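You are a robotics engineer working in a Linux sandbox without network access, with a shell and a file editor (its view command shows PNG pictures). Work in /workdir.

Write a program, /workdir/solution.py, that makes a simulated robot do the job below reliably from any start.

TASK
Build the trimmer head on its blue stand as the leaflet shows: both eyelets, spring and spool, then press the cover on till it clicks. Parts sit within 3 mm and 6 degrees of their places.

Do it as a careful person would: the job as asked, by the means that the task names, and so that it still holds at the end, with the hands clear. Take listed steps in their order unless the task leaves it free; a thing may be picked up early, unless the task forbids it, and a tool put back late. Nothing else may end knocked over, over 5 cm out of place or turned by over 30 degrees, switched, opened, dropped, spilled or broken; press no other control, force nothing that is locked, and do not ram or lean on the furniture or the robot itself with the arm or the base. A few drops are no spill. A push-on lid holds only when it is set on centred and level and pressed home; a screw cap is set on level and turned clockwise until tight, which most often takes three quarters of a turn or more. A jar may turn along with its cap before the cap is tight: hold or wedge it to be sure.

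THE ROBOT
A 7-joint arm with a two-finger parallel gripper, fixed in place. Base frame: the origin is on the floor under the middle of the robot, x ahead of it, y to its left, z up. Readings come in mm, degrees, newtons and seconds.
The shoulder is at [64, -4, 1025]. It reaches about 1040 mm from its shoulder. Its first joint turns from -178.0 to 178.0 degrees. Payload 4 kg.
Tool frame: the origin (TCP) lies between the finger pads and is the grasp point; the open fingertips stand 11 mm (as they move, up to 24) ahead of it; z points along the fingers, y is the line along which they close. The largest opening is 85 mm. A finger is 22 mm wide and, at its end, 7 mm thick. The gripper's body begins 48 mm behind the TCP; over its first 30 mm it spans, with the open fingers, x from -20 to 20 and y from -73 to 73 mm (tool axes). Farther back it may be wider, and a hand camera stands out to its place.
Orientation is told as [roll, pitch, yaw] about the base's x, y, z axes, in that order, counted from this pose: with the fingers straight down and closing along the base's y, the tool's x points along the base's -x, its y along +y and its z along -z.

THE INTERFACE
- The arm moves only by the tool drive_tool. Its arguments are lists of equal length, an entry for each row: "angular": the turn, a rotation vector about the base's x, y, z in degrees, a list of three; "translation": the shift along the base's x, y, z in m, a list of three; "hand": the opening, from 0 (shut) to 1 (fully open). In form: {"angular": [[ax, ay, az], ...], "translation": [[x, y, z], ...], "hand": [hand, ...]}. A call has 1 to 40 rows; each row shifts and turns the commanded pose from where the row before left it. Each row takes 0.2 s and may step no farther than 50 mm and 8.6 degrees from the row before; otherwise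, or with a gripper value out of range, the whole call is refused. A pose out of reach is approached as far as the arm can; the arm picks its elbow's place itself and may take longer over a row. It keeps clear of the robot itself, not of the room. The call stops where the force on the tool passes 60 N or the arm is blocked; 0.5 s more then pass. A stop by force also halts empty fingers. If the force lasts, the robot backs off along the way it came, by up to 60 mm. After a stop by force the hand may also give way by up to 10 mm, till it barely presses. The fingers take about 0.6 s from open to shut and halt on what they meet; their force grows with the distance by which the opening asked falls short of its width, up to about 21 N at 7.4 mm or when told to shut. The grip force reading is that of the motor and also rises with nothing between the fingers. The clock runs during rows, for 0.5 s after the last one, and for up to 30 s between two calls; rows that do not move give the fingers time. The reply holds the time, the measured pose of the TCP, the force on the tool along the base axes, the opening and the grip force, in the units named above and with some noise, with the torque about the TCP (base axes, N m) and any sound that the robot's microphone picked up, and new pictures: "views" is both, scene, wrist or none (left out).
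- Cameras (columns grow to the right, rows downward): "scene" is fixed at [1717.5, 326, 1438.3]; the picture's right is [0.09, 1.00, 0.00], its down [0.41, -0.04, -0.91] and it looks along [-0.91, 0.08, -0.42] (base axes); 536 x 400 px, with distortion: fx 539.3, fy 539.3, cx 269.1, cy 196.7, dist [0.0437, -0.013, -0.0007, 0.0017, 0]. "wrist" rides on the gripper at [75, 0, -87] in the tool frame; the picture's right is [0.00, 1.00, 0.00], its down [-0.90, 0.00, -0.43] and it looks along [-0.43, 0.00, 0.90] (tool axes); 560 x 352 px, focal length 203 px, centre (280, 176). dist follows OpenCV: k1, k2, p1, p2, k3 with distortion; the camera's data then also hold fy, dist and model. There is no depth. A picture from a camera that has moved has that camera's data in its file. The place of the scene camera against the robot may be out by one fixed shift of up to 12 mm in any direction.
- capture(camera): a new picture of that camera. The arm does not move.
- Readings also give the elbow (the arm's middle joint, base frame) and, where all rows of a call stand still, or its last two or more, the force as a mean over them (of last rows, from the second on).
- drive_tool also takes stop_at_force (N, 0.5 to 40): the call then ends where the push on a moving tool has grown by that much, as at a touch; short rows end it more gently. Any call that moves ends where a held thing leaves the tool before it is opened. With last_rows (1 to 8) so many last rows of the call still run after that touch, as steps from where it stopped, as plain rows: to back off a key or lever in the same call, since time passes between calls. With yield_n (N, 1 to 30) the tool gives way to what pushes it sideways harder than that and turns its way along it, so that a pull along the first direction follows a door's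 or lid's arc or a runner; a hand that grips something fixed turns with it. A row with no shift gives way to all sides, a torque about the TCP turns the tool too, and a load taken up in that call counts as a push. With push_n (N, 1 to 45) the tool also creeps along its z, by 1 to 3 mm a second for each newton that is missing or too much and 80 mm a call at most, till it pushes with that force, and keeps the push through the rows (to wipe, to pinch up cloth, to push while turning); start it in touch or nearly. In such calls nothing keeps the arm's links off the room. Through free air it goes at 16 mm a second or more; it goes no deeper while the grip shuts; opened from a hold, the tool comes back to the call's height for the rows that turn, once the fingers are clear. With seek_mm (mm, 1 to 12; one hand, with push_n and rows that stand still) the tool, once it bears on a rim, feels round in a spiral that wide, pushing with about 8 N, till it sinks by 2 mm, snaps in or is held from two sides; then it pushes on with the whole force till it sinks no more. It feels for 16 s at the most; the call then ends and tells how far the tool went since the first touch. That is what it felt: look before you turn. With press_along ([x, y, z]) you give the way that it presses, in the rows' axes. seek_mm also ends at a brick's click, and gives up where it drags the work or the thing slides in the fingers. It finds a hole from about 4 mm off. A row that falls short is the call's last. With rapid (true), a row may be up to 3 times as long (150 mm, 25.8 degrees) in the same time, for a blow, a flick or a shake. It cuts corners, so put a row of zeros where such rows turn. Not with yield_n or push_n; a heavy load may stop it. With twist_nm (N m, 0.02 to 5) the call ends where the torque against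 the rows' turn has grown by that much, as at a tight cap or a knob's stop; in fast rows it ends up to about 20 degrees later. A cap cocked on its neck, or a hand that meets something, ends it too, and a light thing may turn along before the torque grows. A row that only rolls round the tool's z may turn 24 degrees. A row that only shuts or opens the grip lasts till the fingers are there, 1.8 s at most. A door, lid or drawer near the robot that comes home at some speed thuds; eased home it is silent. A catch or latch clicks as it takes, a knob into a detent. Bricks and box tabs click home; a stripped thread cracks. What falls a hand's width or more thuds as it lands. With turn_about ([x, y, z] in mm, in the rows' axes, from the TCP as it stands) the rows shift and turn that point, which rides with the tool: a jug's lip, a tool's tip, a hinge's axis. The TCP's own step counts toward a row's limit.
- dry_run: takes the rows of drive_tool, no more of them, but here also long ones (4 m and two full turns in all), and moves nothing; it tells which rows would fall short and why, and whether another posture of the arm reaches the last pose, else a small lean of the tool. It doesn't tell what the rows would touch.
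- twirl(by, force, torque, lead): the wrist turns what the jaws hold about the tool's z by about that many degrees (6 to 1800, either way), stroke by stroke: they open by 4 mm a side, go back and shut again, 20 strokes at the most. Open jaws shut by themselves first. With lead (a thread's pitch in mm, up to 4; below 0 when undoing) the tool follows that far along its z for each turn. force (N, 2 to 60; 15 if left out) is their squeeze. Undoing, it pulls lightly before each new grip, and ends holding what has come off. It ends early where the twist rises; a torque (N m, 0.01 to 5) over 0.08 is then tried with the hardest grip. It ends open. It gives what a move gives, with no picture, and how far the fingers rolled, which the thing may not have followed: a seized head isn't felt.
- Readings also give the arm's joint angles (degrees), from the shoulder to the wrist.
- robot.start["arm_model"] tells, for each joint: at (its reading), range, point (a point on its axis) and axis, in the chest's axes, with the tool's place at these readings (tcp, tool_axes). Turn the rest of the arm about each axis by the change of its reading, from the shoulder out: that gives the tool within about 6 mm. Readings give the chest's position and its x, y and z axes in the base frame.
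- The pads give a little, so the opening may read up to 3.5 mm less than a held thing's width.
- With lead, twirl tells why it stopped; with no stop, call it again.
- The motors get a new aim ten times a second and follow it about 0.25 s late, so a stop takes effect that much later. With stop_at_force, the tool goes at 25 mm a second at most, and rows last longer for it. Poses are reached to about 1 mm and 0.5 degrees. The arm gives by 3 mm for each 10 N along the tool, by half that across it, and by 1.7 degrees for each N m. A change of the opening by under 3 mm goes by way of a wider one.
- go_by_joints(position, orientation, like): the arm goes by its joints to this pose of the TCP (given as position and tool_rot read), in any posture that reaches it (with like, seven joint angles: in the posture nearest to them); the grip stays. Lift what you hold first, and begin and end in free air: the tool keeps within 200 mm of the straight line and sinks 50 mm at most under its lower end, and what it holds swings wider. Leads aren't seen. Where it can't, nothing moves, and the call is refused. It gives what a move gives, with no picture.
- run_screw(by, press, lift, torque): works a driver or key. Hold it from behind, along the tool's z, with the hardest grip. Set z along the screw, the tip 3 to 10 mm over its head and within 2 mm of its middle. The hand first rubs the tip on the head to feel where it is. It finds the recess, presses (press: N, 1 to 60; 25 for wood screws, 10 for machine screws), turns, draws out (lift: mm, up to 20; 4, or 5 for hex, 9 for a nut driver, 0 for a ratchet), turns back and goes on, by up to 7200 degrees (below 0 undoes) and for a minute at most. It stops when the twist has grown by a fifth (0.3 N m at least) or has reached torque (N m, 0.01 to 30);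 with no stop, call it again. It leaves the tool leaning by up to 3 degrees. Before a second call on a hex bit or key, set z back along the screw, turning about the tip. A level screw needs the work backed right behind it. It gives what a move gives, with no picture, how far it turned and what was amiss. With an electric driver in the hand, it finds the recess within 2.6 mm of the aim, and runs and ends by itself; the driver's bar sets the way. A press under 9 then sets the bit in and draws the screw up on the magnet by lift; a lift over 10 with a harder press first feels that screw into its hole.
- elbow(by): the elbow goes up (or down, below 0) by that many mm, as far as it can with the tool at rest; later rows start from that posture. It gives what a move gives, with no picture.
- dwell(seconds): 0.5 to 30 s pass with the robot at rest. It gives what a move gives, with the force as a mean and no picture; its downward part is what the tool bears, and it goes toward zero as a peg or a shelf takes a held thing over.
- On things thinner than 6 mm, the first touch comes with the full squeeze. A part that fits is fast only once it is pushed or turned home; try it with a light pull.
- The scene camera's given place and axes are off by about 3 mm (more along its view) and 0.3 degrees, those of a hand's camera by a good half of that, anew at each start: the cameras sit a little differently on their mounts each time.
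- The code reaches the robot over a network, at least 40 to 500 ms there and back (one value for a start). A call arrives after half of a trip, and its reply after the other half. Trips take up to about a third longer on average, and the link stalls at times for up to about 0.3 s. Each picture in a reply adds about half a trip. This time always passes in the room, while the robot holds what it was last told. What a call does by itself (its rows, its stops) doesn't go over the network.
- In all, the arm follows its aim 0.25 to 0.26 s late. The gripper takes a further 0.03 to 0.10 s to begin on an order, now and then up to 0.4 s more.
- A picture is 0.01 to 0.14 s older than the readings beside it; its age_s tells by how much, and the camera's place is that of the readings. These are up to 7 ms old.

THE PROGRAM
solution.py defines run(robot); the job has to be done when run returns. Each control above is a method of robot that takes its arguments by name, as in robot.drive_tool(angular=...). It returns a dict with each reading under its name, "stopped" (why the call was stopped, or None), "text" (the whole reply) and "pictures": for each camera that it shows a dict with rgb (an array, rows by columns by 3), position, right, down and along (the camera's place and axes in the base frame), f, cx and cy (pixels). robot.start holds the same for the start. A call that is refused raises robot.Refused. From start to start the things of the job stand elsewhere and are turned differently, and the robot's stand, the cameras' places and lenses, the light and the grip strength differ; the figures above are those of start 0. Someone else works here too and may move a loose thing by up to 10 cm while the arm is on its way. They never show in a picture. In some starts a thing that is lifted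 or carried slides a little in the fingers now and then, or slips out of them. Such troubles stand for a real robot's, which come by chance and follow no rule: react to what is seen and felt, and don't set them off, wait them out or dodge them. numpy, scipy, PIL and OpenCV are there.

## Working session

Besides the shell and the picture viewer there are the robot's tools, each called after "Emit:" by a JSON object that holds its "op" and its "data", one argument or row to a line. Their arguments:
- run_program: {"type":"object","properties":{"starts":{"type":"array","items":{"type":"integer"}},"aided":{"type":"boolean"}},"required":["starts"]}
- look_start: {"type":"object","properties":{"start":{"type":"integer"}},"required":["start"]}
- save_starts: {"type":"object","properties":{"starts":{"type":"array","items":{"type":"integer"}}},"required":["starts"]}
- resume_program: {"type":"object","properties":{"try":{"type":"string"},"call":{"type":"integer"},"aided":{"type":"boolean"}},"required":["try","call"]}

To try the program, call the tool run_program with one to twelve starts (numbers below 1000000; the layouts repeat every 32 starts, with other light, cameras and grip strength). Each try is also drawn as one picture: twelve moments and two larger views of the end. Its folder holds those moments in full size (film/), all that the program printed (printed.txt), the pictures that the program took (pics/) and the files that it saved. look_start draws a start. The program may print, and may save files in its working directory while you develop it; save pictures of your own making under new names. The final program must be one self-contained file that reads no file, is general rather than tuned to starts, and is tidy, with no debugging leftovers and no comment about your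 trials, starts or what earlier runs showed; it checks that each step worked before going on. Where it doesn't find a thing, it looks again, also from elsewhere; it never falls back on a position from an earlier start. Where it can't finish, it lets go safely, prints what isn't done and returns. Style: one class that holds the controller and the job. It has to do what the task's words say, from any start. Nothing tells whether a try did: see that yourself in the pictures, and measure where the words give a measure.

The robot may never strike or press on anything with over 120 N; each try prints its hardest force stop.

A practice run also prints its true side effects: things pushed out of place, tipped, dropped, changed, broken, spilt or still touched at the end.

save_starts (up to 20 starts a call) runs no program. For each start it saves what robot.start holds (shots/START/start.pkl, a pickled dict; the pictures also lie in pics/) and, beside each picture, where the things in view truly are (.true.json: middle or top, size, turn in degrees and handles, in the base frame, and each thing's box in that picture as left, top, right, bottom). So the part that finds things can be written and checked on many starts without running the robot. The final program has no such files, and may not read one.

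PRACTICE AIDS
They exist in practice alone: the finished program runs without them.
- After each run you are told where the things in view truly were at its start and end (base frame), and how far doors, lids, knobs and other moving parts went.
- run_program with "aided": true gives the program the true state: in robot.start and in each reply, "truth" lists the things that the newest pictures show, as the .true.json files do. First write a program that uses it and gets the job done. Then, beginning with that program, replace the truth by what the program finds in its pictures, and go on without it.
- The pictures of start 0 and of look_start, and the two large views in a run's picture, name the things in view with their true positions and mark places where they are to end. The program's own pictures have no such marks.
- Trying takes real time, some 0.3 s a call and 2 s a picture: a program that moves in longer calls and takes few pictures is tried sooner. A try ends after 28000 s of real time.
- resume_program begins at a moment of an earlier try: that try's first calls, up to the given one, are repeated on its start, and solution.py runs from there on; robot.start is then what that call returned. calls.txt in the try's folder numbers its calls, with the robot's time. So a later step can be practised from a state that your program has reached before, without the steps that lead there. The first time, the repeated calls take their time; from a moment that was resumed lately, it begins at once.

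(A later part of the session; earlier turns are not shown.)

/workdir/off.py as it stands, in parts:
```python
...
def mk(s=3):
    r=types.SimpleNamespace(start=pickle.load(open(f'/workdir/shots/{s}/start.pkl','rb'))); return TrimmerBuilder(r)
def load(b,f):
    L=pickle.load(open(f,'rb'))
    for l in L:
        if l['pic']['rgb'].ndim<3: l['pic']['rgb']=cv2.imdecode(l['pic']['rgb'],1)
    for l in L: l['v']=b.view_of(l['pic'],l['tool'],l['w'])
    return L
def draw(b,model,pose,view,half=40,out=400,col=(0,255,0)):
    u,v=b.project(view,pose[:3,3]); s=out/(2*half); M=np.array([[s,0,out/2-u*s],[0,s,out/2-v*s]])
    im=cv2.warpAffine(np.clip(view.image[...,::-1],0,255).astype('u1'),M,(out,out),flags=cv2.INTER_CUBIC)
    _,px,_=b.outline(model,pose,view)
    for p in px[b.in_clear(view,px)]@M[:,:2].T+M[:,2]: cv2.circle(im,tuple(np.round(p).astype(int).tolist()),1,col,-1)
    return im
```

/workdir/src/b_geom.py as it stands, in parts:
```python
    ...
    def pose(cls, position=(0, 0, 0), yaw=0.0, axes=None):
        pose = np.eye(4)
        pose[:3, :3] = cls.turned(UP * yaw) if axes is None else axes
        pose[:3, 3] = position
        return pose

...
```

```bash
cd /workdir && cat src/g_plan.py src/h_handle.py src/i_job.py src/dev.py
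```

```text
    # ---------------------------------------------------- room for the hand

    @staticmethod
    def tip_reach(width):
        """How far the fingertips stand ahead of the TCP at this opening."""
        return -32.0 + np.sqrt(57.1 ** 2 - (min(width, FULL_OPENING) / 2 - 4.9) ** 2)

    @classmethod
    def finger_hulls(cls, width):
        """Convex pieces of both fingers and the palm, as corner points in the tool frame."""
        tip, face = cls.tip_reach(width), width / 2
        pad = [(11, face, tip), (11, face + 7.5, tip), (11, face, tip - 38),
               (11, face + 14, tip - 38)]
        knuckle = [(14, face, tip - 36), (14, face + 15, tip - 36), (14, face + 33, tip - 48),
                   (14, face, tip - 60)]
        link = [(14, face + 33, tip - 48), (20, face + 2, tip - 44), (14, 65 + face / 8, -66),
                (20, 5, -66)]
        palm = [(20, 0, -47), (20, 30, -47), (37, 0, -68), (37, 30, -68)]
        return [np.array([(x * front, y * side, z) for x, y, z in piece for front in (1, -1)])
                for piece in (pad, knuckle, link, palm) for side in (1, -1)]

    def hand_points(self, width):
        """Points all over the fingers, the palm, the camera and the wrist."""
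        if width not in self.hand_shapes:
            camera = np.array(list(product((55, 95), (-50, 50), (-120, -75))))
            wrist = np.concatenate([self.arc(45, z, 6)[0] for z in (-80, -200)])
            shares = np.linspace(0, 1, 6)[:, None, None, None]
            points = [(hull[:, None] * shares + hull * (1 - shares)).reshape(-1, 3)
                      for hull in self.finger_hulls(width) + [camera, wrist]]
            self.hand_shapes[width] = np.unique(np.concatenate(points).round(1), axis=0)
        return self.hand_shapes[width]

    def clearance(self, points, ignore=None):
        """Least distance of these points from the leaflet and the large parts."""
        gaps, z = [100.0], points[:, 2]
        for part in (self.housing, self.spool, self.cover):
            if part.pose is None or part is ignore or part is self.held:
                continue
            radius, above = self.apart(points, part.pose[:3, 3]), z - part.pose[2, 3]
            rings = part.rings
            if part is self.housing:
                gaps.append(np.maximum(abs(radius - SLOT_RADIUS) - 2, above).min())
                rings = [(SHAFT_RADIUS, SHAFT_TOP), (RIM_OUTER, -HOUSING_DEPTH)]
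            gaps += [np.maximum(radius - size, above - top).min() for size, top in rings]
        if self.board is not None:
            x, y, z = self.apply(np.linalg.inv(self.board), points).T
            before = (z * BOARD_LEAN - y * BOARD_HEIGHT) / np.hypot(BOARD_LEAN, BOARD_HEIGHT)
            for half, behind in ((BOARD_HALF, -before - 8), (PROP_HALF, y - BOARD_DEPTH)):
                gaps.append(np.max([abs(x) - half, before, behind, z - BOARD_HEIGHT], 0).min())
        return min(gaps)

    def room(self, tool):
        """Clearance of the hand and its load, also from low things on the bench."""
        points = self.hand_points(round(self.width))
        if self.held:
            points = np.concatenate([points, self.hull(self.held, self.in_hand)])
        points = self.apply(tool, points)
        return min(self.clearance(points), points[:, 2].min() - self.bench - CLUTTER_HEIGHT)

    def forearm(self, tool):
        """Direction of the forearm in the tool frame, elbow up. None if out of reach."""
        wrist = self.apply(tool, -UP * HAND_LENGTH) - self.shoulder
        span = np.linalg.norm(wrist)
        if not 280 < span < WRIST_REACH:
            return None
        slope = np.arcsin(wrist[2] / span) \
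            - np.arccos((FOREARM ** 2 + span ** 2 - UPPER_ARM ** 2) / (2 * FOREARM * span))
        return (self.bearing(self.heading(wrist)) * np.cos(slope) + UP * np.sin(slope)) @ tool[:3, :3]

    def reachable(self, tool):
        forearm = self.forearm(tool)
        return forearm is not None and 12 < self.tilt(forearm) < 111 \
            and abs(self.heading(forearm)) < 155

    def overhead(self, station, height):
        """The station raised to a height, and drawn in as far as the arm's reach demands."""
        station = np.r_[station[:2], max(station[2], height), station[3:]]
        for _ in range(40):
            forearm = self.forearm(self.tool_at(station))
            if forearm is not None and self.tilt(forearm) < 112:
                break
            station[:3] -= self.bearing(self.azimuth(station[:3])) * 6
        return station

    def travel(self, goal):
        """Goes to a tool pose by the lowest way that keeps clear of things."""
        self.sync_aim()
        end = self.station(goal)
        wanted = min(15, self.room(self.tool) - 2, self.room(goal) - 2)
        best = None, -np.inf
        for height in self.bench + np.array([0, 110, 135, 160, 190, 230, 280, 330]):
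            route = [self.aim, self.overhead(self.aim, height), self.overhead(end, height), end]
            room = min(self.room(pose) for leg in zip(route, route[1:])
                       for pose in self.between(*leg, 10))
            if room > best[1]:
                best = route, room
            if room >= wanted:
                break
        guard = {"stop_at_force": 8} if best[1] < 5 else {}
        for station in best[0][1:]:
            if abs(station - self.aim).max() > 0.01 and not self.drive(station, **guard):
                raise RuntimeError("the arm was stopped on its way")

    def look(self, target, eye, yaw=None, lean=0):
        """Takes a picture of `target` from `eye`, or as near to there as the hand can go."""
        liking = 200 if yaw is None else 15
        yaw = self.aim[3] if yaw is None else yaw
        options = []
        inward = -self.bearing(self.azimuth(eye))
        for (rise, draw), turn, slant in product(
                ((0, 0), (20, 0), (45, 0), (80, 0), (130, 0), (0, 40), (0, 80), (40, 80), (0, 130)),
                range(-160, 200, 20), (0, 12, 24, 36)):
            tool = self.leaning(eye + UP * rise + inward * draw, yaw + turn, slant)
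            x, y, z = (target - tool[:3, 3]) @ tool[:3, :3]
            tool[:3, 3] -= tool[:3, :3] @ CAMERA_IN_TOOL
            back, aside = np.degrees([np.arctan2(-x, z), np.arctan2(y, np.hypot(x, z))])
            if -12 < back < 30 and abs(aside) < 42:
                options.append((((back - 10) / 14) ** 2 + (aside / 28) ** 2 + (rise + draw) / 15
                                + abs(slant - lean) / 20 + abs(turn) / liking, tool))
        for _, tool in sorted(options, key=lambda option: option[0]):
            if self.reachable(tool) and self.room(tool) > 12:
                self.travel(tool)
                return self.snap()
        raise RuntimeError("the camera cannot get there")

    # -------------------------------------------------------- handling parts

    def grip_of(self, part, turn, slant, depth):
        """A way to hold a part: the tool in its frame, slanted about the line of closing."""
        width = part.width
        if part is self.eyelet:
            width = abs(self.bearing(turn + 90)) @ EYELET_SIZE
        axes = self.turned(UP * turn) @ HAND_DOWN @ self.turned([0, slant, 0])
        tip = -UP * (depth - PAD_HALF * abs(axes[2, 0]) * 0.85)
        return SimpleNamespace(
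            tool=self.pose(tip - axes[:, 2] * self.tip_reach(width), axes=axes),
            width=width, depth=depth, opening=round(width + (15 if part.small else 22)),
            mounts=part is not self.eyelet or (abs(slant) < 20 and turn % 180 == 90))

    def clutter(self, part, tool, opening):
        """How much edge the part's picture shows where the fingertips will come down and close."""
        spots = [(x, side * (opening / 2 + y), self.tip_reach(opening))
                 for x in range(-12, 13, 2) for y in np.arange(-3.5, 9, 1.5) for side in (1, -1)]
        pixels = self.project(part.views[0], self.apply(tool, spots))
        return np.linalg.norm(self.sample(part.views[0].grain, pixels), axis=1).mean()

    def plan_grip(self, part, seat):
        """The best way to take the part where it stands, fit for mounting it if there is one."""
        best = None, np.inf
        turns = range(15, 360, 30) if part is self.cover else range(0, 360, 15)  # the collar's flats
        depths = {part.grip, min(part.grip, max(6, part.pose[2, 3] - self.bench - TRAY_HEIGHT))}
        for turn, slant, depth in product(turns, (0, 8, 16, 24, 32, 40, -10, -20), depths):
            grip = self.grip_of(part, turn, slant, depth)
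            tool = part.pose @ grip.tool
            if not (self.reachable(tool) and self.reachable(self.raised(tool, LIFT))):
                continue
            points = self.apply(tool, self.hand_points(grip.opening))
            room = min(self.clearance(points + UP * rise, ignore=part) for rise in (0, LIFT))
            if room < 3 or points[:, 2].min() < self.bench + 3:
                continue
            cost = abs(slant) / 10 + max(0, 15 - room) / 4 \
                + abs(self.heading(self.forearm(tool))) / 200
            cost += 30 * sum(self.apart(tool[:3, 3], other[:3, 3]) < 25
                             and abs(tool[:3, 1] @ other[:3, 1]) > 0.9 for other in self.blocked)
            if part.small:
                cost += (part.grip - depth) / 4 \
                    + self.clutter(part, tool, grip.opening) * (4 if depth == min(depths) else 12)
            if grip.mounts and cost < best[1] and len(part.turns) == 2:
                seating = self.plan_seat(part, seat, np.linalg.inv(grip.tool))[1]
                grip.mounts = seating < 15
                cost += seating if grip.mounts else 0
            if not grip.mounts:
                cost += 15 + abs(self.wrapped(turn, 90)) / 20 * (part is self.eyelet)
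            if cost < best[1]:
                best = grip, cost
        if best[0] is None:
            raise RuntimeError(f"the hand cannot get at the {part.name}")
        return best[0]

    def plan_seat(self, part, seat, in_hand):
        """The seat, turned the way that suits the hand best, and the cost of that way."""
        best = None, np.inf
        for turn in part.turns:
            turned = seat @ self.pose(yaw=turn)
            tool = self.housing.pose @ turned @ np.linalg.inv(in_hand)
            if self.reachable(tool) and self.reachable(self.raised(tool, part.entry + 14)):
                points = self.apply(tool, self.hand_points(round(part.width + 12)))
                room = min(self.clearance(points + UP * rise, None if part is self.spring
                                          else self.housing) for rise in (0, 30, 60))
                cost = max(0, 25 - room) ** 2 / 100 + abs(self.heading(self.forearm(tool))) / 200
                if room > -3 and cost < best[1]:
                    best = turned, cost
        return best

    def take(self, part, grip):
        """Takes a last look from just above, grips the part and lifts it."""
        self.set_opening(grip.opening)
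        self.travel(self.raised(part.pose @ grip.tool, LIFT))
        last = self.sight(part, [self.snap()])
        if self.search(part.edges, [part.pose], self.lattice(1, 1, range(-5, 6)), last)[1] < 0.4:
            raise RuntimeError(f"the {part.name} is no longer where it was")
        if part is not self.spring:
            part.pose = self.fit(part.edges, part.pose, part.views + last, part.freedom)
        goal = part.pose @ grip.tool
        self.settle(self.raised(goal, grip.depth + 5), 0.8)
        self.lower(grip.depth + 5, 5, step=3)
        short = self.tool[2, 3] - goal[2, 3]
        if short > 0.4 * grip.depth:
            self.blocked.append(goal)
            self.shift(UP * (LIFT - short))
            raise RuntimeError(f"the fingers met something beside the {part.name}")
        self.settle(self.raised(goal, short + 0.5 if self.reading["stopped"] else 0))
        self.set_opening(0)
        if not grip.width - 4.5 < self.width < grip.width + 3 and grip.mounts \
                or self.width < 0.6 * part.width:
            self.set_opening(grip.opening)
            self.shift(UP * LIFT)
            raise RuntimeError(f"the fingers did not close on the {part.name}")
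        self.held, self.picked_at = part, self.tool
        self.in_hand = np.linalg.inv(self.tool) @ part.pose
        self.in_hand[1, 3] = 0
        self.shift(UP * LIFT, step=15)

    def release(self):
        """Lets go where the part stands and draws the fingers up from it."""
        part, self.held = self.held, None
        part.pose, self.housing.views = self.tool @ self.in_hand, []
        self.set_opening(self.width + (10 if part.small else 16))
        self.drive(self.overhead(self.aim, self.aim[2] + part.grip + 12), step=15)

    def set_down(self, goal):
        """Stands the held part on the bench or the tray, with the tool at about this pose."""
        self.travel(self.raised(goal, LIFT))
        self.shift(-UP * (LIFT - 18))
        self.lower(30, 3, step=2)
        self.release()

    def free_spot(self, near):
        """A flat, empty place on the tray, well within reach and confirmed by a close look."""
        views = self.look_round(self.middle(), (-90, 40), (70, -70), 240)
        for part in (self.spool, self.cover):
            part.pose = next(iter(self.guesses(part, views, self.middle(), 400)), part.pose)
        points = np.append(self.middle()[:2], self.bench + 4) + self.lattice(300, 3)
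        side = round(len(points) ** 0.5)

        def flat_radius(views):
            views = self.masked(views)
            for view in views:
                view.tints["edge"] = np.linalg.norm(view.grain, axis=2)
            flat = (self.tint_at(views, "blue", points)[0] > 0.25) \
                & (self.tint_at(views, "edge", points)[0] < 0.3) \
                & (self.apart(points, self.housing.pose[:3, 3]) > 100)
            return 3 * cv2.distanceTransform(np.uint8(flat).reshape(side, side), cv2.DIST_L2, 3).ravel()
        merits = np.minimum(flat_radius(views), 35) - self.apart(points, near) / 100
        for part in (self.housing, self.spool, self.cover):
            if part.pose is not None:
                merits -= np.maximum(0, part.radius + 65 - self.apart(points, part.pose[:3, 3])) / 3
        merits[self.apart(points, self.shoulder) > 685] = -np.inf
        for _ in range(5):
            best = merits.argmax()
            spot = points[best]
            if flat_radius([self.look(spot, spot + UP * 170)])[best] > 20:
                return spot
            merits[self.apart(points, spot) < 30] = -np.inf
        raise RuntimeError("there is no free place on the tray")

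    def move_aside(self, part, grip):
        """Stands a part that cannot be held rightly where it is on a free place."""
        spot = self.free_spot(part.pose[:3, 3]) + UP * part.height
        self.take(part, grip)
        goals = [self.pose(spot, yaw) @ np.linalg.inv(self.in_hand) for yaw in range(0, 360, 15)]
        goals = [goal for goal in goals
                 if self.reachable(goal) and self.reachable(self.raised(goal, LIFT))]
        if not goals:
            raise RuntimeError("the free place is out of reach")
        self.set_down(max(goals, key=lambda goal: min(
            25, self.clearance(self.apply(goal, self.hand_points(grip.opening))))
            - abs(self.heading(self.forearm(goal))) / 30))
        part.pose = self.pose(part.pose[:3, 3], self.heading(part.pose[:3, 0]))

    def check_hover(self, part):
        """Measures the part anew in the fingers. False if the housing is not where it was."""
        view = self.snap(with_load=True)
        pose = self.tool @ self.in_hand
        freedom = [0, 2, 2, 3, 0, 0] if part is self.eyelet else [2, 2, 2, 3, 3, 0]
        seen = self.fit(part.edges, pose, [view], freedom)
        if not part.small and self.support(part.edges, seen, [view]) > 0.6:
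            pose, self.in_hand = seen, np.linalg.inv(self.tool) @ seen
        views = self.sight(self.housing, [self.without(view, self.hull(part, pose))])
        return self.support(self.housing.edges, self.housing.pose, views) > 0.4

    def insert(self, part, seat):
        """Carries the held part over its seat and lowers it in, trying anew where it sticks."""
        def goal(rise, nudge=np.eye(4)):
            return self.raised(self.housing.pose @ seat @ nudge, rise) @ np.linalg.inv(self.in_hand)

        def gap():
            return self.tool[2, 3] - goal(0)[2, 3]

        for _ in range(3):
            seat, _ = self.plan_seat(part, seat, self.in_hand)
            if seat is None:
                raise RuntimeError("the housing is out of the hand's reach")
            self.travel(goal(part.entry + 12))
            self.settle(goal(part.entry + 12), 1.5)
            if self.check_hover(part):
                break
            self.find(self.housing)
        else:
            raise RuntimeError("the housing is not where it was")
        rise = part.entry + 3
        for nudge in part.nudges:
            self.settle(goal(rise, nudge), 0.3 if part is self.eyelet else 0.6)
            self.lower(gap() + 3, 4, step=1.5 if part is self.eyelet else 2.5)
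            if 1 < gap() < part.caught:
                self.lower(gap() + 9, 10, step=2)
            if gap() < part.slack:
                return
            rise = min(part.entry + 9, gap()) + 3
            self.shift(UP * (rise - gap()), step=5)
        self.shift(UP * (part.entry + 12 - gap()), step=10)
        raise RuntimeError(f"the {part.name} does not go in")

    # --------------------------------------------------------------- the job

    def is_seated(self, part, seat):
        """Whether pictures of the housing, newer than the last handling, show the part there."""
        if not self.housing.views:
            self.find(self.housing)
        target, views = self.housing.pose @ seat, self.housing.views
        pose = self.fit(part.edges, target, views, [1.5, 1.5, 3, 3, 3, 3 * (part is self.eyelet)])
        off = np.linalg.inv(target) @ pose
        return self.support(part.edges, pose, views) > 0.52 \
            and np.linalg.norm(off[:3, 3]) < 3.5 and self.tilt(off[:3, 2]) < 5

    def fetch(self, part, seat):
        """Finds the part and takes it so that it can be mounted."""
        for _ in range(4):
            self.find(part)
            if part is self.cover:
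                self.find_tabs()
            grip = self.plan_grip(part, seat)
            if grip.mounts:
                self.take(part, grip)
                return
            self.move_aside(part, grip)
        raise RuntimeError(f"the {part.name} cannot be held rightly")

    def mount(self, part):
        """Fills each seat of this kind of part, and sees that it is filled."""
        for seat in part.seats:
            if not self.is_seated(part, seat):
                self.fetch(part, seat)
                self.insert(part, seat)
                self.release()
                if not self.is_seated(part, seat):
                    raise RuntimeError(f"the {part.name} is not on its seat")
                part.pose = None if part.small else part.pose
        if not all(self.is_seated(part, seat) for seat in part.seats):
            raise RuntimeError(f"one {part.name} has left its seat")
        part.mounted = True

    def close_head(self):
        """Sets the cover on and presses it till it has clicked and withstands a light pull."""
        cover = self.cover
        self.fetch(cover, cover.seats[0])
        self.clicked = False
        self.insert(cover, cover.seats[0])
        for force in (10, 20, 30, 40):
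            self.lower(force + 6, force, step=2)
            if self.clicked and not self.shift(UP * 7, step=1, stop_at_force=2.5):
                self.release()
                return
        raise RuntimeError("the cover does not click home")

    def let_go(self):
        """Puts what is held back where it came from, and clears the hand."""
        try:
            if self.held:
                self.set_down(self.picked_at)
        except RuntimeError as setback:
            print(f"While putting the part back, {setback}.")

    def attempt(self, step, *details):
        """Does a step, over again after a setback. False if it never works."""
        for _ in range(7):
            try:
                step(*details)
                return True
            except (RuntimeError, self.robot.Refused) as setback:
                print(f"Setback: {setback}.")
                self.let_go()
        return False

    def build(self):
        steps = [("looking over the bench", self.survey),
                 ("measuring the housing", self.calibrate),
                 ("eyelets", self.mount, self.eyelet),
                 ("spring", self.mount, self.spring),
                 ("spool", self.mount, self.spool),
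                 ("cover", self.close_head)]
        while steps and self.attempt(*steps[0][1:]):
            print(f"Done: {steps.pop(0)[0]}.")
        if steps:
            print(f"Not done: {', '.join(step[0] for step in steps)}.")
        self.drive(self.overhead(self.aim, self.aim[2] + 60))


import pickle, time, traceback
np.set_printoptions(precision=1, suppress=True, linewidth=200)
class Dev(TrimmerBuilder):
    def __init__(s,robot):
        s.log=[]; s.stack=['top']; s.T={}; s.calls=0; s.maxf=0; s.seen=None
        super().__init__(robot)
    def snap(s,*a,**k):
        v=super().snap(*a,**k)
        s.log.append(dict(name='/'.join(s.stack[-3:]),pic={k:v for k,v in s.reading['pictures']['wrist'].items()},tool=s.tool,w=s.width,fix=s.camera_fix.copy(),t=s.reading['clock'],truth=s.reading.get('truth'),
            held=s.held and s.held.name,in_hand=s.in_hand,bench=s.bench,board=s.board,poses={p.name:p.pose for p in(s.housing,s.eyelet,s.spring,s.spool,s.cover)}))
        return v
    def save(s):
        for l in s.log: l['pic']['rgb']=cv2.imencode('.jpg',l['pic']['rgb'],[cv2.IMWRITE_JPEG_QUALITY,98,cv2.IMWRITE_JPEG_SAMPLING_FACTOR,cv2.IMWRITE_JPEG_SAMPLING_FACTOR_444])[1]
        pickle.dump(s.log,open('log.pkl','wb'))
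    def p(s,*a): print(' '*len(s.stack)+'#%d c%d'%(len(s.log)-1,s.calls),*a)
    def extra(s):
        l=s.reading; return ' | '.join(x for x in l['text'].split('\n') if x.split(':')[0] not in('clock','position','tool_rot','ft_force','torque','gripper_width','finger_force','joint angles','elbow','chest position','chest axes','mean force','truth') and not x.startswith(('joints allow','picture','wrist')))[:160]
    def say(s,t=''):
        l=s.reading; s.p(t,np.array(l['position']),'F',l['ft_force'],'w',l['gripper_width'],s.extra())
    def drive(s,*a,**k):
        s.calls+=1
        try: r=super().drive(*a,**k)
        except RuntimeError: s.say('LOST'); raise
        e=s.tool[:3,3]-s.aim[:3]
        if not r or 'heard' in s.reading['text'] or 'click' in s.reading['text']: s.say('stop' if not r else 'heard')
        elif np.linalg.norm(e)>7 and np.linalg.norm(s.reading['ft_force'])<4: s.say('OFF %s j %s'%(e,s.reading['joint angles']))
        return r
    def err(s,name,pose):
        T=[t for t in (s.reading.get('truth') or []) if name.replace('housing','stand') in t['name'] and 'centre' in t]
        o='%s y%.1f t%.1f'%(pose[:3,3],s.heading(pose[:3,0]),s.tilt(pose[:3,2]))
        if T:
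            mid=s.apply(pose,-UP*dict(housing=36,eyelet=9,spring=11,spool=30.5,cover=18)[name]); t=min(T,key=lambda t:np.linalg.norm(t['centre']-mid))
            o+=' ERR %s yaw %.1f tilt%s'%(mid-t['centre'],s.wrapped(s.heading(pose[:3,0])-t['yaw'],180),t['tilt'])
        return o
    def support(s,model,pose,views):
        r=super().support(model,pose,views); n=model.__name__[:-6]
        if n!='board': s.lastsup=r,s.err(n,pose)
        if n!='board' and s.stack[-1] not in('calibrate','is_seated'): s.p(s.stack[-1],n,'sup %.2f'%r,s.err(n,pose))
        return r
    def search(s,model,*a):
        r=super().search(model,*a)
        if s.stack[-1] in('inspect','take'): s.p('search' if s.stack[-1]=='inspect' else 'last',model.__name__[:-6],'%.2f'%r[1],r[0][:3,3])
        return r
    def tab_turn(s,*a):
        r=super().tab_turn(*a); s.p('tabs %.1f %.2f'%r); return r
    def release(s):
        s.p('release',s.err(s.held.name,s.tool@s.in_hand),'F',s.reading['ft_force'],'rel',s.apply(np.linalg.inv(s.housing.pose)@s.tool,s.in_hand[:3,3])); super().release()
    def attempt(s,*a):
        s.fails=getattr(s,'fails',0)
        return super().attempt(*a)
    def let_go(s):
        s.fails+=1
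        if s.fails>MAXFAIL: raise SystemError('too many')
        super().let_go()
MAXFAIL=5
def traced(n):
    f=getattr(Dev,n)
    def g(s,*a,**k):
        s.stack.append(n)
        if n=='take': s.p('take',a[0].name,'slant %.0f'%s.tilt(-a[1].tool[:3,2]),'turn %.0f'%s.heading(-a[1].tool[:3,0]),'d%.0f'%a[1].depth,a[1].mounts,s.err(a[0].name,a[0].pose))
        if n in('survey','look_round','move_aside','insert','set_down'): s.p(n)
        try: r=f(s,*a,**k)
        finally: s.stack.pop()
        if n=='calibrate': s.p('cal',s.camera_fix,s.err('housing',s.housing.pose),'board',s.board is not None,'j',s.reading['joint angles'])
        if n=='take': s.p('held w',s.width,s.in_hand[:3,3],s.err(a[0].name,a[0].pose))
        if n=='check_hover': s.p('hover w',s.width,s.in_hand[:3,3],s.err(a[0].name,s.tool@s.in_hand))
        if n=='is_seated' and s.seen!=(len(s.log),a[0].name,a[1][0,3]): s.p('seated',a[0].name,r,'%.2f'%s.lastsup[0],s.lastsup[1] if r else ''); s.seen=(len(s.log),a[0].name,a[1][0,3])
        return r
    setattr(Dev,n,g)
for n in 'survey look_round inspect calibrate find_tabs take set_down free_spot move_aside check_hover insert is_seated close_head find_board'.split(): traced(n)
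def run(robot):
    b=Dev(robot); t=time.time()
    import io,contextlib
    f=io.StringIO()
    try:
        with contextlib.redirect_stdout(f): b.build()
    except SystemError: print('GAVE UP')
    finally:
        b.save(); open('trace.txt','w').write(f.getvalue())
        print(' '.join(l for l in f.getvalue().split('\n') if l[:1].isupper() and not l.startswith('Done')), 'done',f.getvalue().count('Done:'),'calls',b.calls,'pics',len(b.log),'real %.0f'%(time.time()-t))
```

```bash
cd /workdir && cat tr.sh && cat off.py && ls runs | tail -15 && ./tr.sh 014_start7 14 200 | cut -c1-170 | head -90
```

```text
#!/bin/bash
# tr.sh run_start from to  (picture numbers)
awk -v a=${2:--9} -v b=${3:-9999} '{ if (match($0,/#-?[0-9]+/)) n=substr($0,RSTART+1,RLENGTH-1)+0; if (n>=a && n<=b) print }' runs/$1/trace.txt | grep -v " search " | sed 's/\[ */[/g; s/  */ /g; s/stopped in row \([0-9]*\): the force on the tool changed.*/touch r\1/; s/^ //' | cut -c1-${W:-150}
import pickle,glob,types,numpy as np,cv2,time
src=''.join(open(f).read() for f in sorted(glob.glob('/workdir/src/[a-k]_*.py')))
exec(compile(src,'core','exec'))
np.set_printoptions(precision=2,suppress=True,linewidth=170)
def mk(s=3):
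    r=types.SimpleNamespace(start=pickle.load(open(f'/workdir/shots/{s}/start.pkl','rb'))); return TrimmerBuilder(r)
def load(b,f):
    L=pickle.load(open(f,'rb'))
    for l in L:
        if l['pic']['rgb'].ndim<3: l['pic']['rgb']=cv2.imdecode(l['pic']['rgb'],1)
    for l in L: l['v']=b.view_of(l['pic'],l['tool'],l['w'])
    return L
def draw(b,model,pose,view,half=40,out=400,col=(0,255,0)):
    u,v=b.project(view,pose[:3,3]); s=out/(2*half); M=np.array([[s,0,out/2-u*s],[0,s,out/2-v*s]])
    im=cv2.warpAffine(np.clip(view.image[...,::-1],0,255).astype('u1'),M,(out,out),flags=cv2.INTER_CUBIC)
    _,px,_=b.outline(model,pose,view)
    for p in px[b.in_clear(view,px)]@M[:,:2].T+M[:,2]: cv2.circle(im,tuple(np.round(p).astype(int).tolist()),1,col,-1)
    return im
013_start6
013_start7
013_start8
014_start14
014_start3
014_start33
014_start34
014_start37
014_start38
014_start41
014_start42
014_start45
014_start47
014_start7
014_start8
#21 c50 inspect eyelet sup 0.90 [497.1 155.2 818.6] y26.4 t0.0 ERR [1.1 1.2 0.6] yaw 0.4 tilt0
#21 c50 take eyelet slant 0 turn 90 d11 True [497.1 155.2 818.6] y26.4 t0.0 ERR [1.1 1.2 0.6] yaw 0.4 tilt0
#22 c53 last eyelet 0.71 [497.1 155.2 817.6]
#22 c58 held w 10.2 [-0.2 0. 14.3] [497.1 155.3 817.8] y26.2 t0.0 ERR [1.1 0.3 -37.2] yaw 0.2 tilt1
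#22 c58 insert
#23 c63 check_hover housing sup 0.84 [555.7 320.2 882.1] y-47.5 t0.0 ERR [0.7 1.2 0.1] yaw 0.5 tilt0
#23 c63 hover w 10.2 [-0.2 0. 14.3] [591. 282.2 911.9] y132.5 t0.4 ERR [-0. 0.1 -0.1] yaw 0.5 tilt1
#23 c69 stop [590.2 281.3 910.5] F [-1.2, -0.6, -0.5] w 10.2 touch r8
#23 c70 stop [590.4 281.1 895.9] F [-0.7, -1.2, 0.4] w 10.2 touch r12
#23 c70 release [590.2 281. 881.6] y132.5 t0.3 ERR [0.1 0.1 -0.4] yaw 0.5 tilt1 F [-0.7, -1.2, 0.4] rel [52.2 -1.1 -0.5]
#24 c74 inspect housing sup 0.86 [555.8 320.4 882.1] y-47.5 t0.0 ERR [0.8 1.4 0.1] yaw 0.5 tilt0
#25 c78 seated eyelet True 0.83 [591. 282.5 882.1] y-47.7 t1.0 ERR [1.1 1.4 0.1] yaw 0.3 tilt0
#25 c78 seated eyelet False 0.21 
#26 c82 inspect eyelet sup 0.92 [442.5 280.1 819. ] y173.7 t0.0 ERR [0.5 1.1 1. ] yaw -0.3 tilt0
#26 c82 take eyelet slant 10 turn -90 d11 True [442.5 280.1 819. ] y173.7 t0.0 ERR [0.5 1.1 1. ] yaw -0.3 tilt0
#27 c85 last eyelet 0.77 [442.5 279.1 819. ]
#27 c90 held w 9.8 [-1.3 0. 16.5] [442.5 280.1 817.6] y174.0 t0.0 ERR [0.5 1.1 -39.4] yaw 1.0 tilt0
#27 c90 insert
#28 c94 check_hover housing sup 0.82 [555.8 320.3 882.1] y-47.5 t0.0 ERR [0.8 1.3 0.1] yaw 0.5 tilt0
#28 c94 hover w 9.8 [-1.3 0. 16.5] [520. 358.3 912.5] y-47.4 t0.3 ERR [-1. -0.7 -0.5] yaw 0.6 tilt1
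#28 c103 stop [523.9 360.8 914.4] F [-0.7, -0.2, 0.7] w 9.8 touch r6
#28 c104 stop [522.7 360.4 911.9] F [-3.0, -2.2, 1.5] w 9.8 touch r5
#28 c114 stop [525.1 362.3 915.4] F [0.2, -0.5, 0.9] w 9.8 touch r4
#28 c119 stop [522.6 359.7 897.3] F [0.0, 0.1, 0.9] w 9.8 touch r16
#28 c119 release [519.5 357. 881.3] y-47.6 t0.2 ERR [-0.5 -1. -0.7] yaw 0.4 tilt0 F [0.0, 0.1, 0.9] rel [-51.5 -2. -0.8]
#29 c125 inspect housing sup 0.83 [555.6 320.4 882.1] y-47.3 t0.0 ERR [0.6 1.4 0.1] yaw 0.7 tilt0
#30 c129 seated eyelet True 0.88 [521. 358.8 881.7] y-47.9 t1.0 ERR [0.9 0.9 -0.3] yaw 0.1 tilt0
#30 c129 seated eyelet True 0.88 [590.8 282.2 881.3] y-47.5 t0.6 ERR [0.9 1.1 -0.7] yaw 0.5 tilt0
#30 c129 seated eyelet True 0.88 [521. 358.8 881.7] y-47.9 t1.0 ERR [0.9 0.9 -0.3] yaw 0.1 tilt0
Done: eyelets.
#30 c129 seated spring False 0.21 
#31 c133 inspect spring sup 0.58 [746.5 -22.4 824.1] y0.0 t0.0 ERR [-0.5 1.6 -1.9] yaw -56.0 tilt0
#32 c135 inspect spring sup 0.00 [548.3 291.5 824.1] y0.0 t0.0 ERR [-198.7 315.5 -1.9] yaw -56.0 tilt0
#33 c137 inspect spring sup 0.35 [796.1 27.8 824.1] y0.0 t0.0 ERR [49.1 51.8 -1.9] yaw -56.0 tilt0
#34 c139 inspect spring sup 0.12 [484.3 148.5 824.1] y0.0 t0.0 ERR [-262.7 172.5 -1.9] yaw -56.0 tilt0
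#35 c141 inspect spring sup 0.02 [442.4 284.4 824.1] y0.0 t0.0 ERR [-304.6 308.4 -1.9] yaw -56.0 tilt0
#36 c145 inspect spring sup 0.33 [801.2 217.7 824.1] y0.0 t0.0 ERR [54.2 241.7 -1.9] yaw -56.0 tilt0
#37 c147 inspect spring sup 0.38 [896.8 131.3 824.1] y0.0 t0.0 ERR [149.8 155.3 -1.9] yaw -56.0 tilt0
#37 c147 survey
#44 c162 inspect housing sup 0.86 [555.9 320.2 882.1] y132.6 t0.0 ERR [0.9 1.2 0.1] yaw 0.6 tilt0
#45 c166 look_round
#54 c186 inspect spring sup 0.60 [746.8 -22.4 824.1] y0.0 t0.0 ERR [-0.2 1.6 -1.9] yaw -56.0 tilt0
#55 c190 inspect spring sup 0.10 [520.6 375. 824.1] y0.0 t0.0 ERR [-226.4 399. -1.9] yaw -56.0 tilt0
#56 c194 inspect spring sup 0.40 [895.9 131.4 824.1] y0.0 t0.0 ERR [148.9 155.4 -1.9] yaw -56.0 tilt0
#57 c196 inspect spring sup 0.23 [878.1 166.6 824.1] y0.0 t0.0 ERR [131.1 190.6 -1.9] yaw -56.0 tilt0
#58 c200 inspect spring sup 0.25 [481.6 421.4 824.1] y0.0 t0.0 ERR [-265.4 445.4 -1.9] yaw -56.0 tilt0
#59 c202 inspect spring sup 0.35 [982.9 81.8 824.1] y0.0 t0.0 ERR [235.9 105.8 -1.9] yaw -56.0 tilt0
#60 c204 inspect spring sup 0.40 [801.2 217.8 824.1] y0.0 t0.0 ERR [54.2 241.8 -1.9] yaw -56.0 tilt0
#61 c208 inspect spring sup 0.21 [359.5 170.4 824.1] y0.0 t0.0 ERR [-387.5 194.4 -1.9] yaw -56.0 tilt0
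#61 c208 survey
#68 c222 inspect housing sup 0.84 [556.1 320.3 882.1] y132.4 t0.0 ERR [1.1 1.3 0.1] yaw 0.4 tilt0
Setback: the spring is nowhere to be seen.
#69 c226 seated spring False 0.18 
#69 c226 look_round
#78 c245 inspect spring sup 0.58 [746.7 -22. 824.1] y0.0 t0.0 ERR [-0.3 2. -1.9] yaw -56.0 tilt0
#79 c247 inspect spring sup 0.00 [550.4 292. 824.1] y0.0 t0.0 ERR [-196.6 316. -1.9] yaw -56.0 tilt0
#80 c251 inspect spring sup 0.65 [866.5 43.8 824.1] y0.0 t0.0 ERR [119.5 67.8 -1.9] yaw -56.0 tilt0
#81 c255 inspect spring sup 0.12 [483. 420.9 824.1] y0.0 t0.0 ERR [-264. 444.9 -1.9] yaw -56.0 tilt0
#82 c259 inspect spring sup 0.27 [900.7 131.3 824.1] y0.0 t0.0 ERR [153.7 155.3 -1.9] yaw -56.0 tilt0
#83 c261 inspect spring sup 0.46 [876.1 165.4 824.1] y0.0 t0.0 ERR [129.1 189.4 -1.9] yaw -56.0 tilt0
#84 c263 inspect spring sup 0.35 [801.7 217.8 824.1] y0.0 t0.0 ERR [54.7 241.8 -1.9] yaw -56.0 tilt0
#84 c263 survey
#91 c279 inspect housing sup 0.36 [555.2 319.6 886.1] y133.0 t0.0 ERR [0.2 0.6 4.1] yaw 1.0 tilt0
Setback: the housing is not in sight.
#91 c279 seated spring False 0.17 
#91 c279 look_round
#100 c297 inspect spring sup 0.67 [746.8 -22.3 824.1] y0.0 t0.0 ERR [-0.2 1.7 -1.9] yaw -56.0 tilt0
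#101 c299 inspect spring sup 0.00 [545.1 299.9 824.1] y0.0 t0.0 ERR [-201.9 323.9 -1.9] yaw -56.0 tilt0
#102 c303 inspect spring sup 0.25 [900.8 125.9 824.1] y0.0 t0.0 ERR [153.8 149.9 -1.9] yaw -56.0 tilt0
#103 c305 inspect spring sup 0.35 [876.7 164.9 824.1] y0.0 t0.0 ERR [129.7 188.9 -1.9] yaw -56.0 tilt0
#104 c309 inspect spring sup 0.35 [801.4 217.7 824.1] y0.0 t0.0 ERR [54.4 241.7 -1.9] yaw -56.0 tilt0
#105 c311 inspect spring sup 0.12 [933.5 188.3 824.1] y0.0 t0.0 ERR [186.5 212.3 -1.9] yaw -56.0 tilt0
#106 c313 inspect spring sup 0.12 [965. 137.2 824.1] y0.0 t0.0 ERR [218. 161.2 -1.9] yaw -56.0 tilt0
#106 c313 survey
#113 c328 inspect housing sup 0.86 [555.7 320.3 882.1] y132.6 t0.0 ERR [0.7 1.3 0.1] yaw 0.6 tilt0
#114 c330 look_round
#123 c350 inspect spring sup 0.54 [746.5 -22.8 824.1] y0.0 t0.0 ERR [-0.5 1.2 -1.9] yaw -56.0 tilt0
#124 c354 inspect spring sup 0.21 [513.8 368.5 824.1] y0.0 t0.0 ERR [-233.2 392.5 -1.9] yaw -56.0 tilt0
#125 c358 inspect spring sup 0.33 [877.7 165.6 824.1] y0.0 t0.0 ERR [130.7 189.6 -1.9] yaw -56.0 tilt0
#126 c361 inspect spring sup 0.42 [896.5 131.7 824.1] y0.0 t0.0 ERR [149.5 155.7 -1.9] yaw -56.0 tilt0
#127 c363 inspect spring sup 0.25 [482. 421.4 824.1] y0.0 t0.0 ERR [-265. 445.4 -1.9] yaw -56.0 tilt0
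#128 c367 inspect spring sup 0.35 [801.1 218. 824.1] y0.0 t0.0 ERR [54.1 242. -1.9] yaw -56.0 tilt0
#129 c369 inspect spring sup 0.12 [933.4 187.9 824.1] y0.0 t0.0 ERR [186.4 211.9 -1.9] yaw -56.0 tilt0
#130 c373 inspect spring sup 0.30 [818.5 20.4 824.1] y0.0 t0.0 ERR [71.5 44.4 -1.9] yaw -56.0 tilt0
#130 c373 survey
#137 c388 inspect housing sup 0.33 [555.1 319.5 886.1] y132.9 t0.0 ERR [0.1 0.5 4.1] yaw 0.9 tilt0
Setback: the housing is not in sight.
#137 c388 seated spring False 0.12 
#137 c388 look_round
#146 c406 inspect spring sup 0.67 [746.8 -22.1 824.1] y0.0 t0.0 ERR [-0.2 1.9 -1.9] yaw -56.0 tilt0
```

```bash
cd /workdir && ./tr.sh 014_start34 0 200 | cut -c1-170 | head -100
```

```text
#5 c17 inspect housing sup 0.93 [455.5 398. 885.3] y40.8 t0.0 ERR [1.5 -0. 3.3] yaw -0.2 tilt0
Done: looking over the bench.
#12 c31 cal [1.1 -0.6 3.3 -0.4 -0.1 -0. ] [453.8 397.1 882.4] y40.8 t0.0 ERR [-0.2 -0.9 0.4] yaw -0.2 tilt0 board True j [75.4, 32.1, 45.9, 92.5, -33.
Done: measuring the housing.
#12 c31 seated eyelet False 0.32 
#12 c31 look_round
#21 c50 inspect eyelet sup 0.81 [520.5 479.4 820.3] y74.1 t0.0 ERR [0.5 -1.6 2.3] yaw -0.9 tilt0
#21 c50 take eyelet slant 10 turn 90 d8 True [520.5 479.4 820.3] y74.1 t0.0 ERR [0.5 -1.6 2.3] yaw -0.9 tilt0
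#22 c53 last eyelet 0.67 [520.5 479.4 818.3]
Setback: the fingers did not close on the eyelet.
#22 c65 seated eyelet False 0.32 
#23 c67 inspect eyelet sup 0.16 [515.4 470.3 818.2] y37.2 t0.0 ERR [30.4 -99.7 0.2] yaw -7.8 tilt0
#23 c67 look_round
#28 c82 inspect eyelet sup 0.94 [485.7 569.2 820. ] y44.4 t0.0 ERR [0.7 -0.8 2. ] yaw -0.6 tilt0
#28 c82 take eyelet slant 8 turn -90 d11 True [485.7 569.2 820. ] y44.4 t0.0 ERR [0.7 -0.8 2. ] yaw -0.6 tilt0
#29 c85 last eyelet 0.61 [485.7 568.2 816. ]
#29 c96 held w 10.0 [1.2 0. 15.6] [485.6 569.2 818.7] y44.5 t0.0 ERR [0.6 0.2 -36.3] yaw -0.5 tilt1
#29 c96 insert
#30 c99 check_hover housing sup 0.83 [453.8 397.1 882.4] y40.8 t0.0 ERR [-0.2 -0.9 0.4] yaw -0.2 tilt0
#30 c99 hover w 10.0 [1.2 0. 15.6] [493.6 431.7 912.1] y40.6 t0.1 ERR [0.7 -0.3 1.1] yaw -0.4 tilt1
#30 c107 stop [495.4 429. 898.1] F [1.1, 0.5, 1.6] w 10.0 touch r16
#30 c107 release [493.2 431.6 882.9] y40.6 t0.1 ERR [1.3 -0.4 0.9] yaw -0.4 tilt1 F [1.1, 0.5, 1.6] rel [52.4 0.4 0.4]
#31 c113 inspect housing sup 0.88 [453.9 397. 882.4] y40.7 t0.0 ERR [-0.1 -1. 0.4] yaw -0.3 tilt0
#32 c117 seated eyelet True 0.92 [492.7 431.1 881.2] y41.0 t0.3 ERR [0.7 -0.9 -0.8] yaw -0.0 tilt0
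#32 c117 seated eyelet False 0.20 
#33 c121 inspect eyelet sup 0.19 [516.4 469.3 820.4] y39.5 t0.0 ERR [24.4 37.3 -61.6] yaw -1.5 tilt0
#34 c123 inspect eyelet sup 0.96 [728.2 291.6 820.4] y113.8 t0.0 ERR [0.2 -1.4 2.4] yaw -0.2 tilt0
#34 c123 take eyelet slant 8 turn 90 d11 True [728.2 291.6 820.4] y113.8 t0.0 ERR [0.2 -1.4 2.4] yaw -0.2 tilt0
#35 c126 last eyelet 0.69 [729.2 292.6 820.4]
#35 c131 held w 10.0 [1.4 0. 15.5] [728.3 291.8 818.6] y114.2 t0.0 ERR [0.3 0.8 -38.4] yaw 0.2 tilt0
#35 c131 insert
#36 c136 check_hover housing sup 0.88 [453.9 397.1 882.4] y40.9 t0.0 ERR [-0.1 -0.9 0.4] yaw -0.1 tilt0
#36 c136 hover w 10.0 [1.4 0. 15.5] [415. 363.4 911.6] y-138.9 t0.2 ERR [-0.1 -0.6 0.6] yaw 0.1 tilt0
#36 c145 stop [416.8 360.8 897.8] F [-0.8, 0.8, 0.1] w 10.0 touch r16
#36 c145 release [414.6 363.5 882.6] y-139.3 t0.1 ERR [0.6 -0.5 0.6] yaw -0.3 tilt0 F [-0.8, 0.8, 0.1] rel [-51.7 0.4 0.2]
#37 c149 inspect housing sup 0.88 [453.8 397.1 882.4] y40.6 t0.0 ERR [-0.2 -0.9 0.4] yaw -0.4 tilt0
#38 c153 seated eyelet True 0.89 [414.7 363. 882.4] y40.5 t1.7 ERR [0.5 -1.2 0.4] yaw -0.5 tilt0
#38 c153 seated eyelet True 0.93 [492.6 431.2 881.5] y40.9 t0.4 ERR [0.6 -0.8 -0.5] yaw -0.1 tilt0
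#38 c153 seated eyelet True 0.89 [414.7 363. 882.4] y40.5 t1.7 ERR [0.5 -1.2 0.4] yaw -0.5 tilt0
Done: eyelets.
#38 c153 seated spring False 0.10 
#39 c157 inspect spring sup 0.48 [630.1 201.4 824.4] y0.0 t0.0 ERR [0.1 0.4 -1.6] yaw -71.0 tilt0
#40 c161 inspect spring sup 0.12 [462.1 567. 824.4] y0.0 t0.0 ERR [-167.9 366. -1.6] yaw -71.0 tilt0
#41 c165 inspect spring sup 0.21 [433. 541.4 824.4] y0.0 t0.0 ERR [-197. 340.4 -1.6] yaw -71.0 tilt0
#42 c167 inspect spring sup 0.12 [380.3 493.9 824.4] y0.0 t0.0 ERR [-249.7 292.9 -1.6] yaw -71.0 tilt0
#43 c169 inspect spring sup 0.15 [403.2 515.9 824.4] y0.0 t0.0 ERR [-226.8 314.9 -1.6] yaw -71.0 tilt0
#44 c171 inspect spring sup 0.35 [864.7 229. 824.4] y0.0 t0.0 ERR [234.7 28. -1.6] yaw -71.0 tilt0
#45 c175 inspect spring sup 0.12 [720.1 284.3 824.4] y0.0 t0.0 ERR [90.1 83.3 -1.6] yaw -71.0 tilt0
#46 c177 inspect spring sup 0.35 [836. 274.2 824.4] y0.0 t0.0 ERR [206. 73.2 -1.6] yaw -71.0 tilt0
#47 c179 inspect spring sup 0.10 [521.9 471.9 824.4] y0.0 t0.0 ERR [-108.1 270.9 -1.6] yaw -71.0 tilt0
#47 c179 survey
#54 c194 inspect housing sup 0.38 [453.6 399.2 886.4] y42.3 t0.0 ERR [-0.4 1.2 4.4] yaw 1.3 tilt0
Setback: the housing is not in sight.
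#54 c194 seated spring False 0.09 
#54 c194 look_round
#63 c212 inspect spring sup 0.54 [630.6 201. 824.4] y0.0 t0.0 ERR [0.6 0. -1.6] yaw -71.0 tilt0
#64 c214 inspect spring sup 0.44 [862. 236.8 824.4] y0.0 t0.0 ERR [232. 35.8 -1.6] yaw -71.0 tilt0
#65 c216 inspect spring sup 0.31 [834.8 273.7 824.4] y0.0 t0.0 ERR [204.8 72.7 -1.6] yaw -71.0 tilt0
#66 c218 inspect spring sup 0.15 [882.7 299.3 824.4] y0.0 t0.0 ERR [252.7 98.3 -1.6] yaw -71.0 tilt0
#67 c220 inspect spring sup 0.27 [902.8 319.5 824.4] y0.0 t0.0 ERR [272.8 118.5 -1.6] yaw -71.0 tilt0
#68 c223 inspect spring sup 0.15 [911.1 251.6 824.4] y0.0 t0.0 ERR [281.1 50.6 -1.6] yaw -71.0 tilt0
#69 c225 inspect spring sup 0.17 [940.7 270.9 824.4] y0.0 t0.0 ERR [310.7 69.9 -1.6] yaw -71.0 tilt0
#69 c225 survey
#76 c239 inspect housing sup 0.40 [453.4 399.4 886.4] y42.4 t0.0 ERR [-0.6 1.4 4.4] yaw 1.4 tilt0
Setback: the housing is not in sight.
#76 c239 seated spring False 0.09 
#76 c239 look_round
#85 c257 inspect spring sup 0.52 [630.2 201.3 824.4] y0.0 t0.0 ERR [0.2 0.3 -1.6] yaw -71.0 tilt0
#86 c261 inspect spring sup 0.00 [437.9 376.3 824.4] y0.0 t0.0 ERR [-192.1 175.3 -1.6] yaw -71.0 tilt0
Setback: the camera cannot get there.
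#86 c261 seated spring False 0.09 
#87 c265 inspect spring sup 0.21 [860.5 235.9 824.4] y0.0 t0.0 ERR [230.5 34.9 -1.6] yaw -71.0 tilt0
#88 c267 inspect spring sup 0.23 [833.3 275. 824.4] y0.0 t0.0 ERR [203.3 74. -1.6] yaw -71.0 tilt0
#89 c271 inspect spring sup 0.15 [382.7 496.4 824.4] y0.0 t0.0 ERR [-247.3 295.4 -1.6] yaw -71.0 tilt0
#90 c275 inspect spring sup 0.23 [451.9 459.9 824.4] y0.0 t0.0 ERR [-178.1 258.9 -1.6] yaw -71.0 tilt0
#91 c279 inspect spring sup 0.29 [765.6 321.9 824.4] y0.0 t0.0 ERR [135.6 120.9 -1.6] yaw -71.0 tilt0
#92 c281 inspect spring sup 0.10 [896.2 278.3 824.4] y0.0 t0.0 ERR [266.2 77.3 -1.6] yaw -71.0 tilt0
Setback: the camera cannot get there.
#92 c281 seated spring False 0.09 
#93 c283 inspect spring sup 0.23 [795.2 162.3 824.4] y0.0 t0.0 ERR [165.2 -38.7 -1.6] yaw -71.0 tilt0
#94 c287 inspect spring sup 0.31 [688.4 54.1 824.4] y0.0 t0.0 ERR [58.4 -146.9 -1.6] yaw -71.0 tilt0
#95 c289 inspect spring sup 0.08 [605.5 111.6 824.4] y0.0 t0.0 ERR [-24.5 -89.4 -1.6] yaw -71.0 tilt0
#96 c291 inspect spring sup 0.10 [644.5 68.9 824.4] y0.0 t0.0 ERR [14.5 -132.1 -1.6] yaw -71.0 tilt0
#97 c293 inspect spring sup 0.12 [545.4 209.1 824.4] y0.0 t0.0 ERR [-84.6 8.1 -1.6] yaw -71.0 tilt0
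#98 c295 inspect spring sup 0.08 [570.7 148.8 824.4] y0.0 t0.0 ERR [-59.3 -52.2 -1.6] yaw -71.0 tilt0
#98 c295 survey
#105 c309 inspect housing sup 0.38 [453.8 399.2 886.4] y42.3 t0.0 ERR [-0.2 1.2 4.4] yaw 1.3 tilt0
Setback: the housing is not in sight.
```

```bash
cd /workdir && cat > t1.py <<'E'
from off import *
b=mk(3)
ims=[]
for run,idx,p in (('014_start7',[31,54,78,100],(746.6,-22.4,824.1)),('014_start34',[39,63,85],(630.1,201.4,824.4)),('014_start7',[80],(866.5,43.8,824.1))):
    L=load(b,f'runs/{run}/log.pkl')
    for i in idx:
        l=L[i]; b.camera_fix=l['fix']
        ims.append(draw(b,b.spring_edges,b.pose(p),l['v'],40,350))
cv2.imwrite('v/a.png',np.vstack([np.hstack(ims[:4]),np.hstack(ims[4:])]))
E
python t1.py
```

```text
(no output)
```

View /workdir/v/a.png

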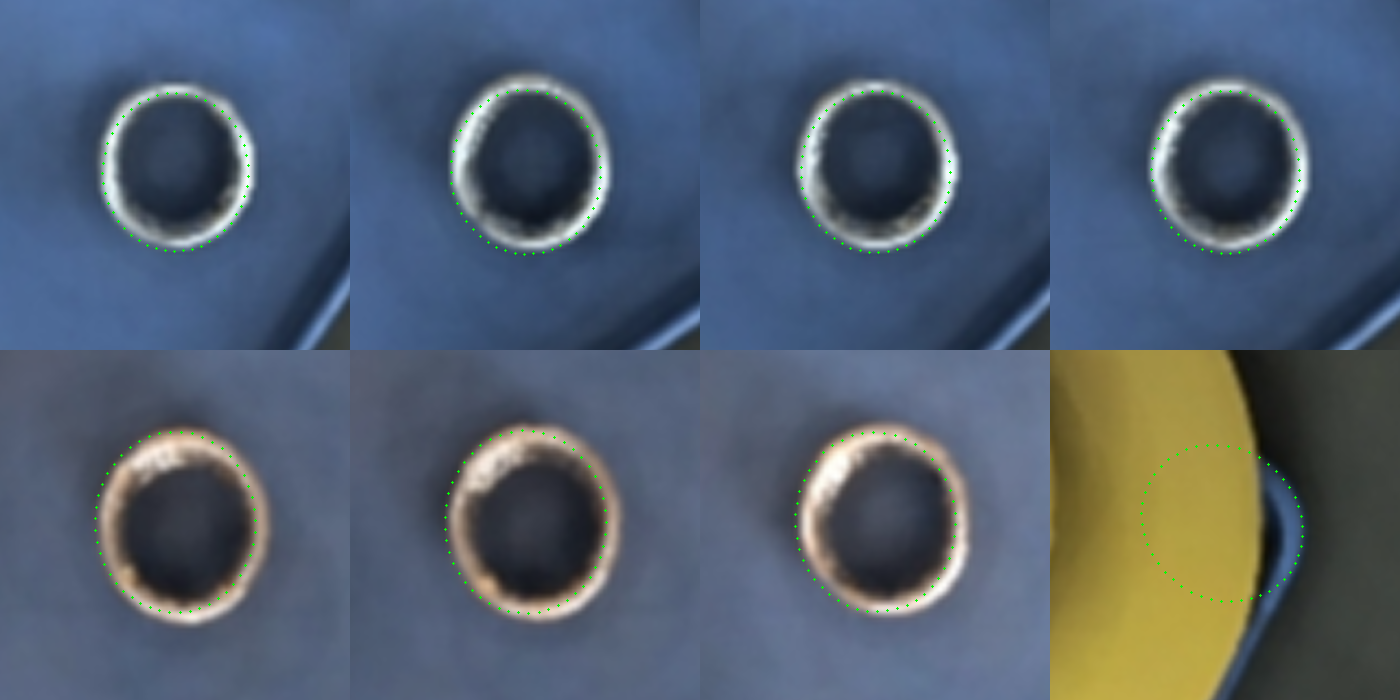

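```bash
cd /workdir && cat > mkds.py <<'E'
# dataset of close looks with truth
from off import *
import os
b=mk(3); D=[]
for f in sorted(glob.glob('runs/01[0-9]_start*/log.pkl')):
    L=pickle.load(open(f,'rb'))
    for i,l in enumerate(L):
        if l.get('truth') is not None and l.get('bench') and 'poses' in l:
            l['run']=f.split('/')[1]; l['i']=i; D.append(l)
print(len(D)); pickle.dump(D,open('ds.pkl','wb'))
import collections; print(collections.Counter(l['name'].split('/')[-1] for l in D))
print([ (t['name'],list(t.keys())) for t in D[30]['truth']])
E
python mkds.py; du -sh ds.pkl
```

```text
1823
Counter({'inspect': 653, 'look_round': 372, 'survey': 192, 'calibrate': 186, 'take': 153, 'check_hover': 122, 'find_tabs': 108, 'free_spot': 37})
[('trimmer head stand', ['name', 'centre', 'size', 'yaw', 'tilt', 'foot_top_z']), ('line eyelet', ['name', 'centre', 'size', 'yaw', 'tilt', 'foot_top_z']), ('line eyelet', ['name', 'centre', 'size', 'yaw', 'tilt', 'foot_top_z']), ('feed spring', ['name', 'centre', 'size', 'yaw', 'tilt', 'foot_top_z']), ('line spool', ['name', 'centre', 'size', 'yaw', 'tilt', 'foot_top_z']), ('head cover', ['name', 'centre', 'size', 'yaw', 'tilt', 'foot_top_z']), ('filing kit lid', ['name', 'centre', 'handles', 'moves', 'axis', 'pivot', 'now', 'shut_open']), ('file handle', ['name', 'centre', 'size', 'yaw', 'tilt', 'foot_top_z']), ('filing kit pack', ['name', 'centre', 'size', 'yaw', 'tilt', 'foot_top_z']), ('blue head parts tray', ['name', 'centre', 'size', 'yaw', 'tilt', 'foot_top_z']), ('depth gauge', ['name', 'centre', 'size', 'yaw', 'tilt', 'foot_top_z']), ('round file', ['name', 'centre', 'size', 'yaw', 'tilt', 'foot_top_z']), ('round file', ['name', 'centre', 'size', 'yaw', 'tilt', 'foot_top_z']), ('left guide roller', ['name', 'centre',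 'moves', 'axis', 'pivot', 'now', 'shut_open']), ('flat file', ['name', 'centre', 'size', 'yaw', 'tilt', 'foot_top_z']), ('roller guide', ['name', 'centre', 'size', 'yaw', 'tilt', 'foot_top_z'])]
182M	ds.pkl
```

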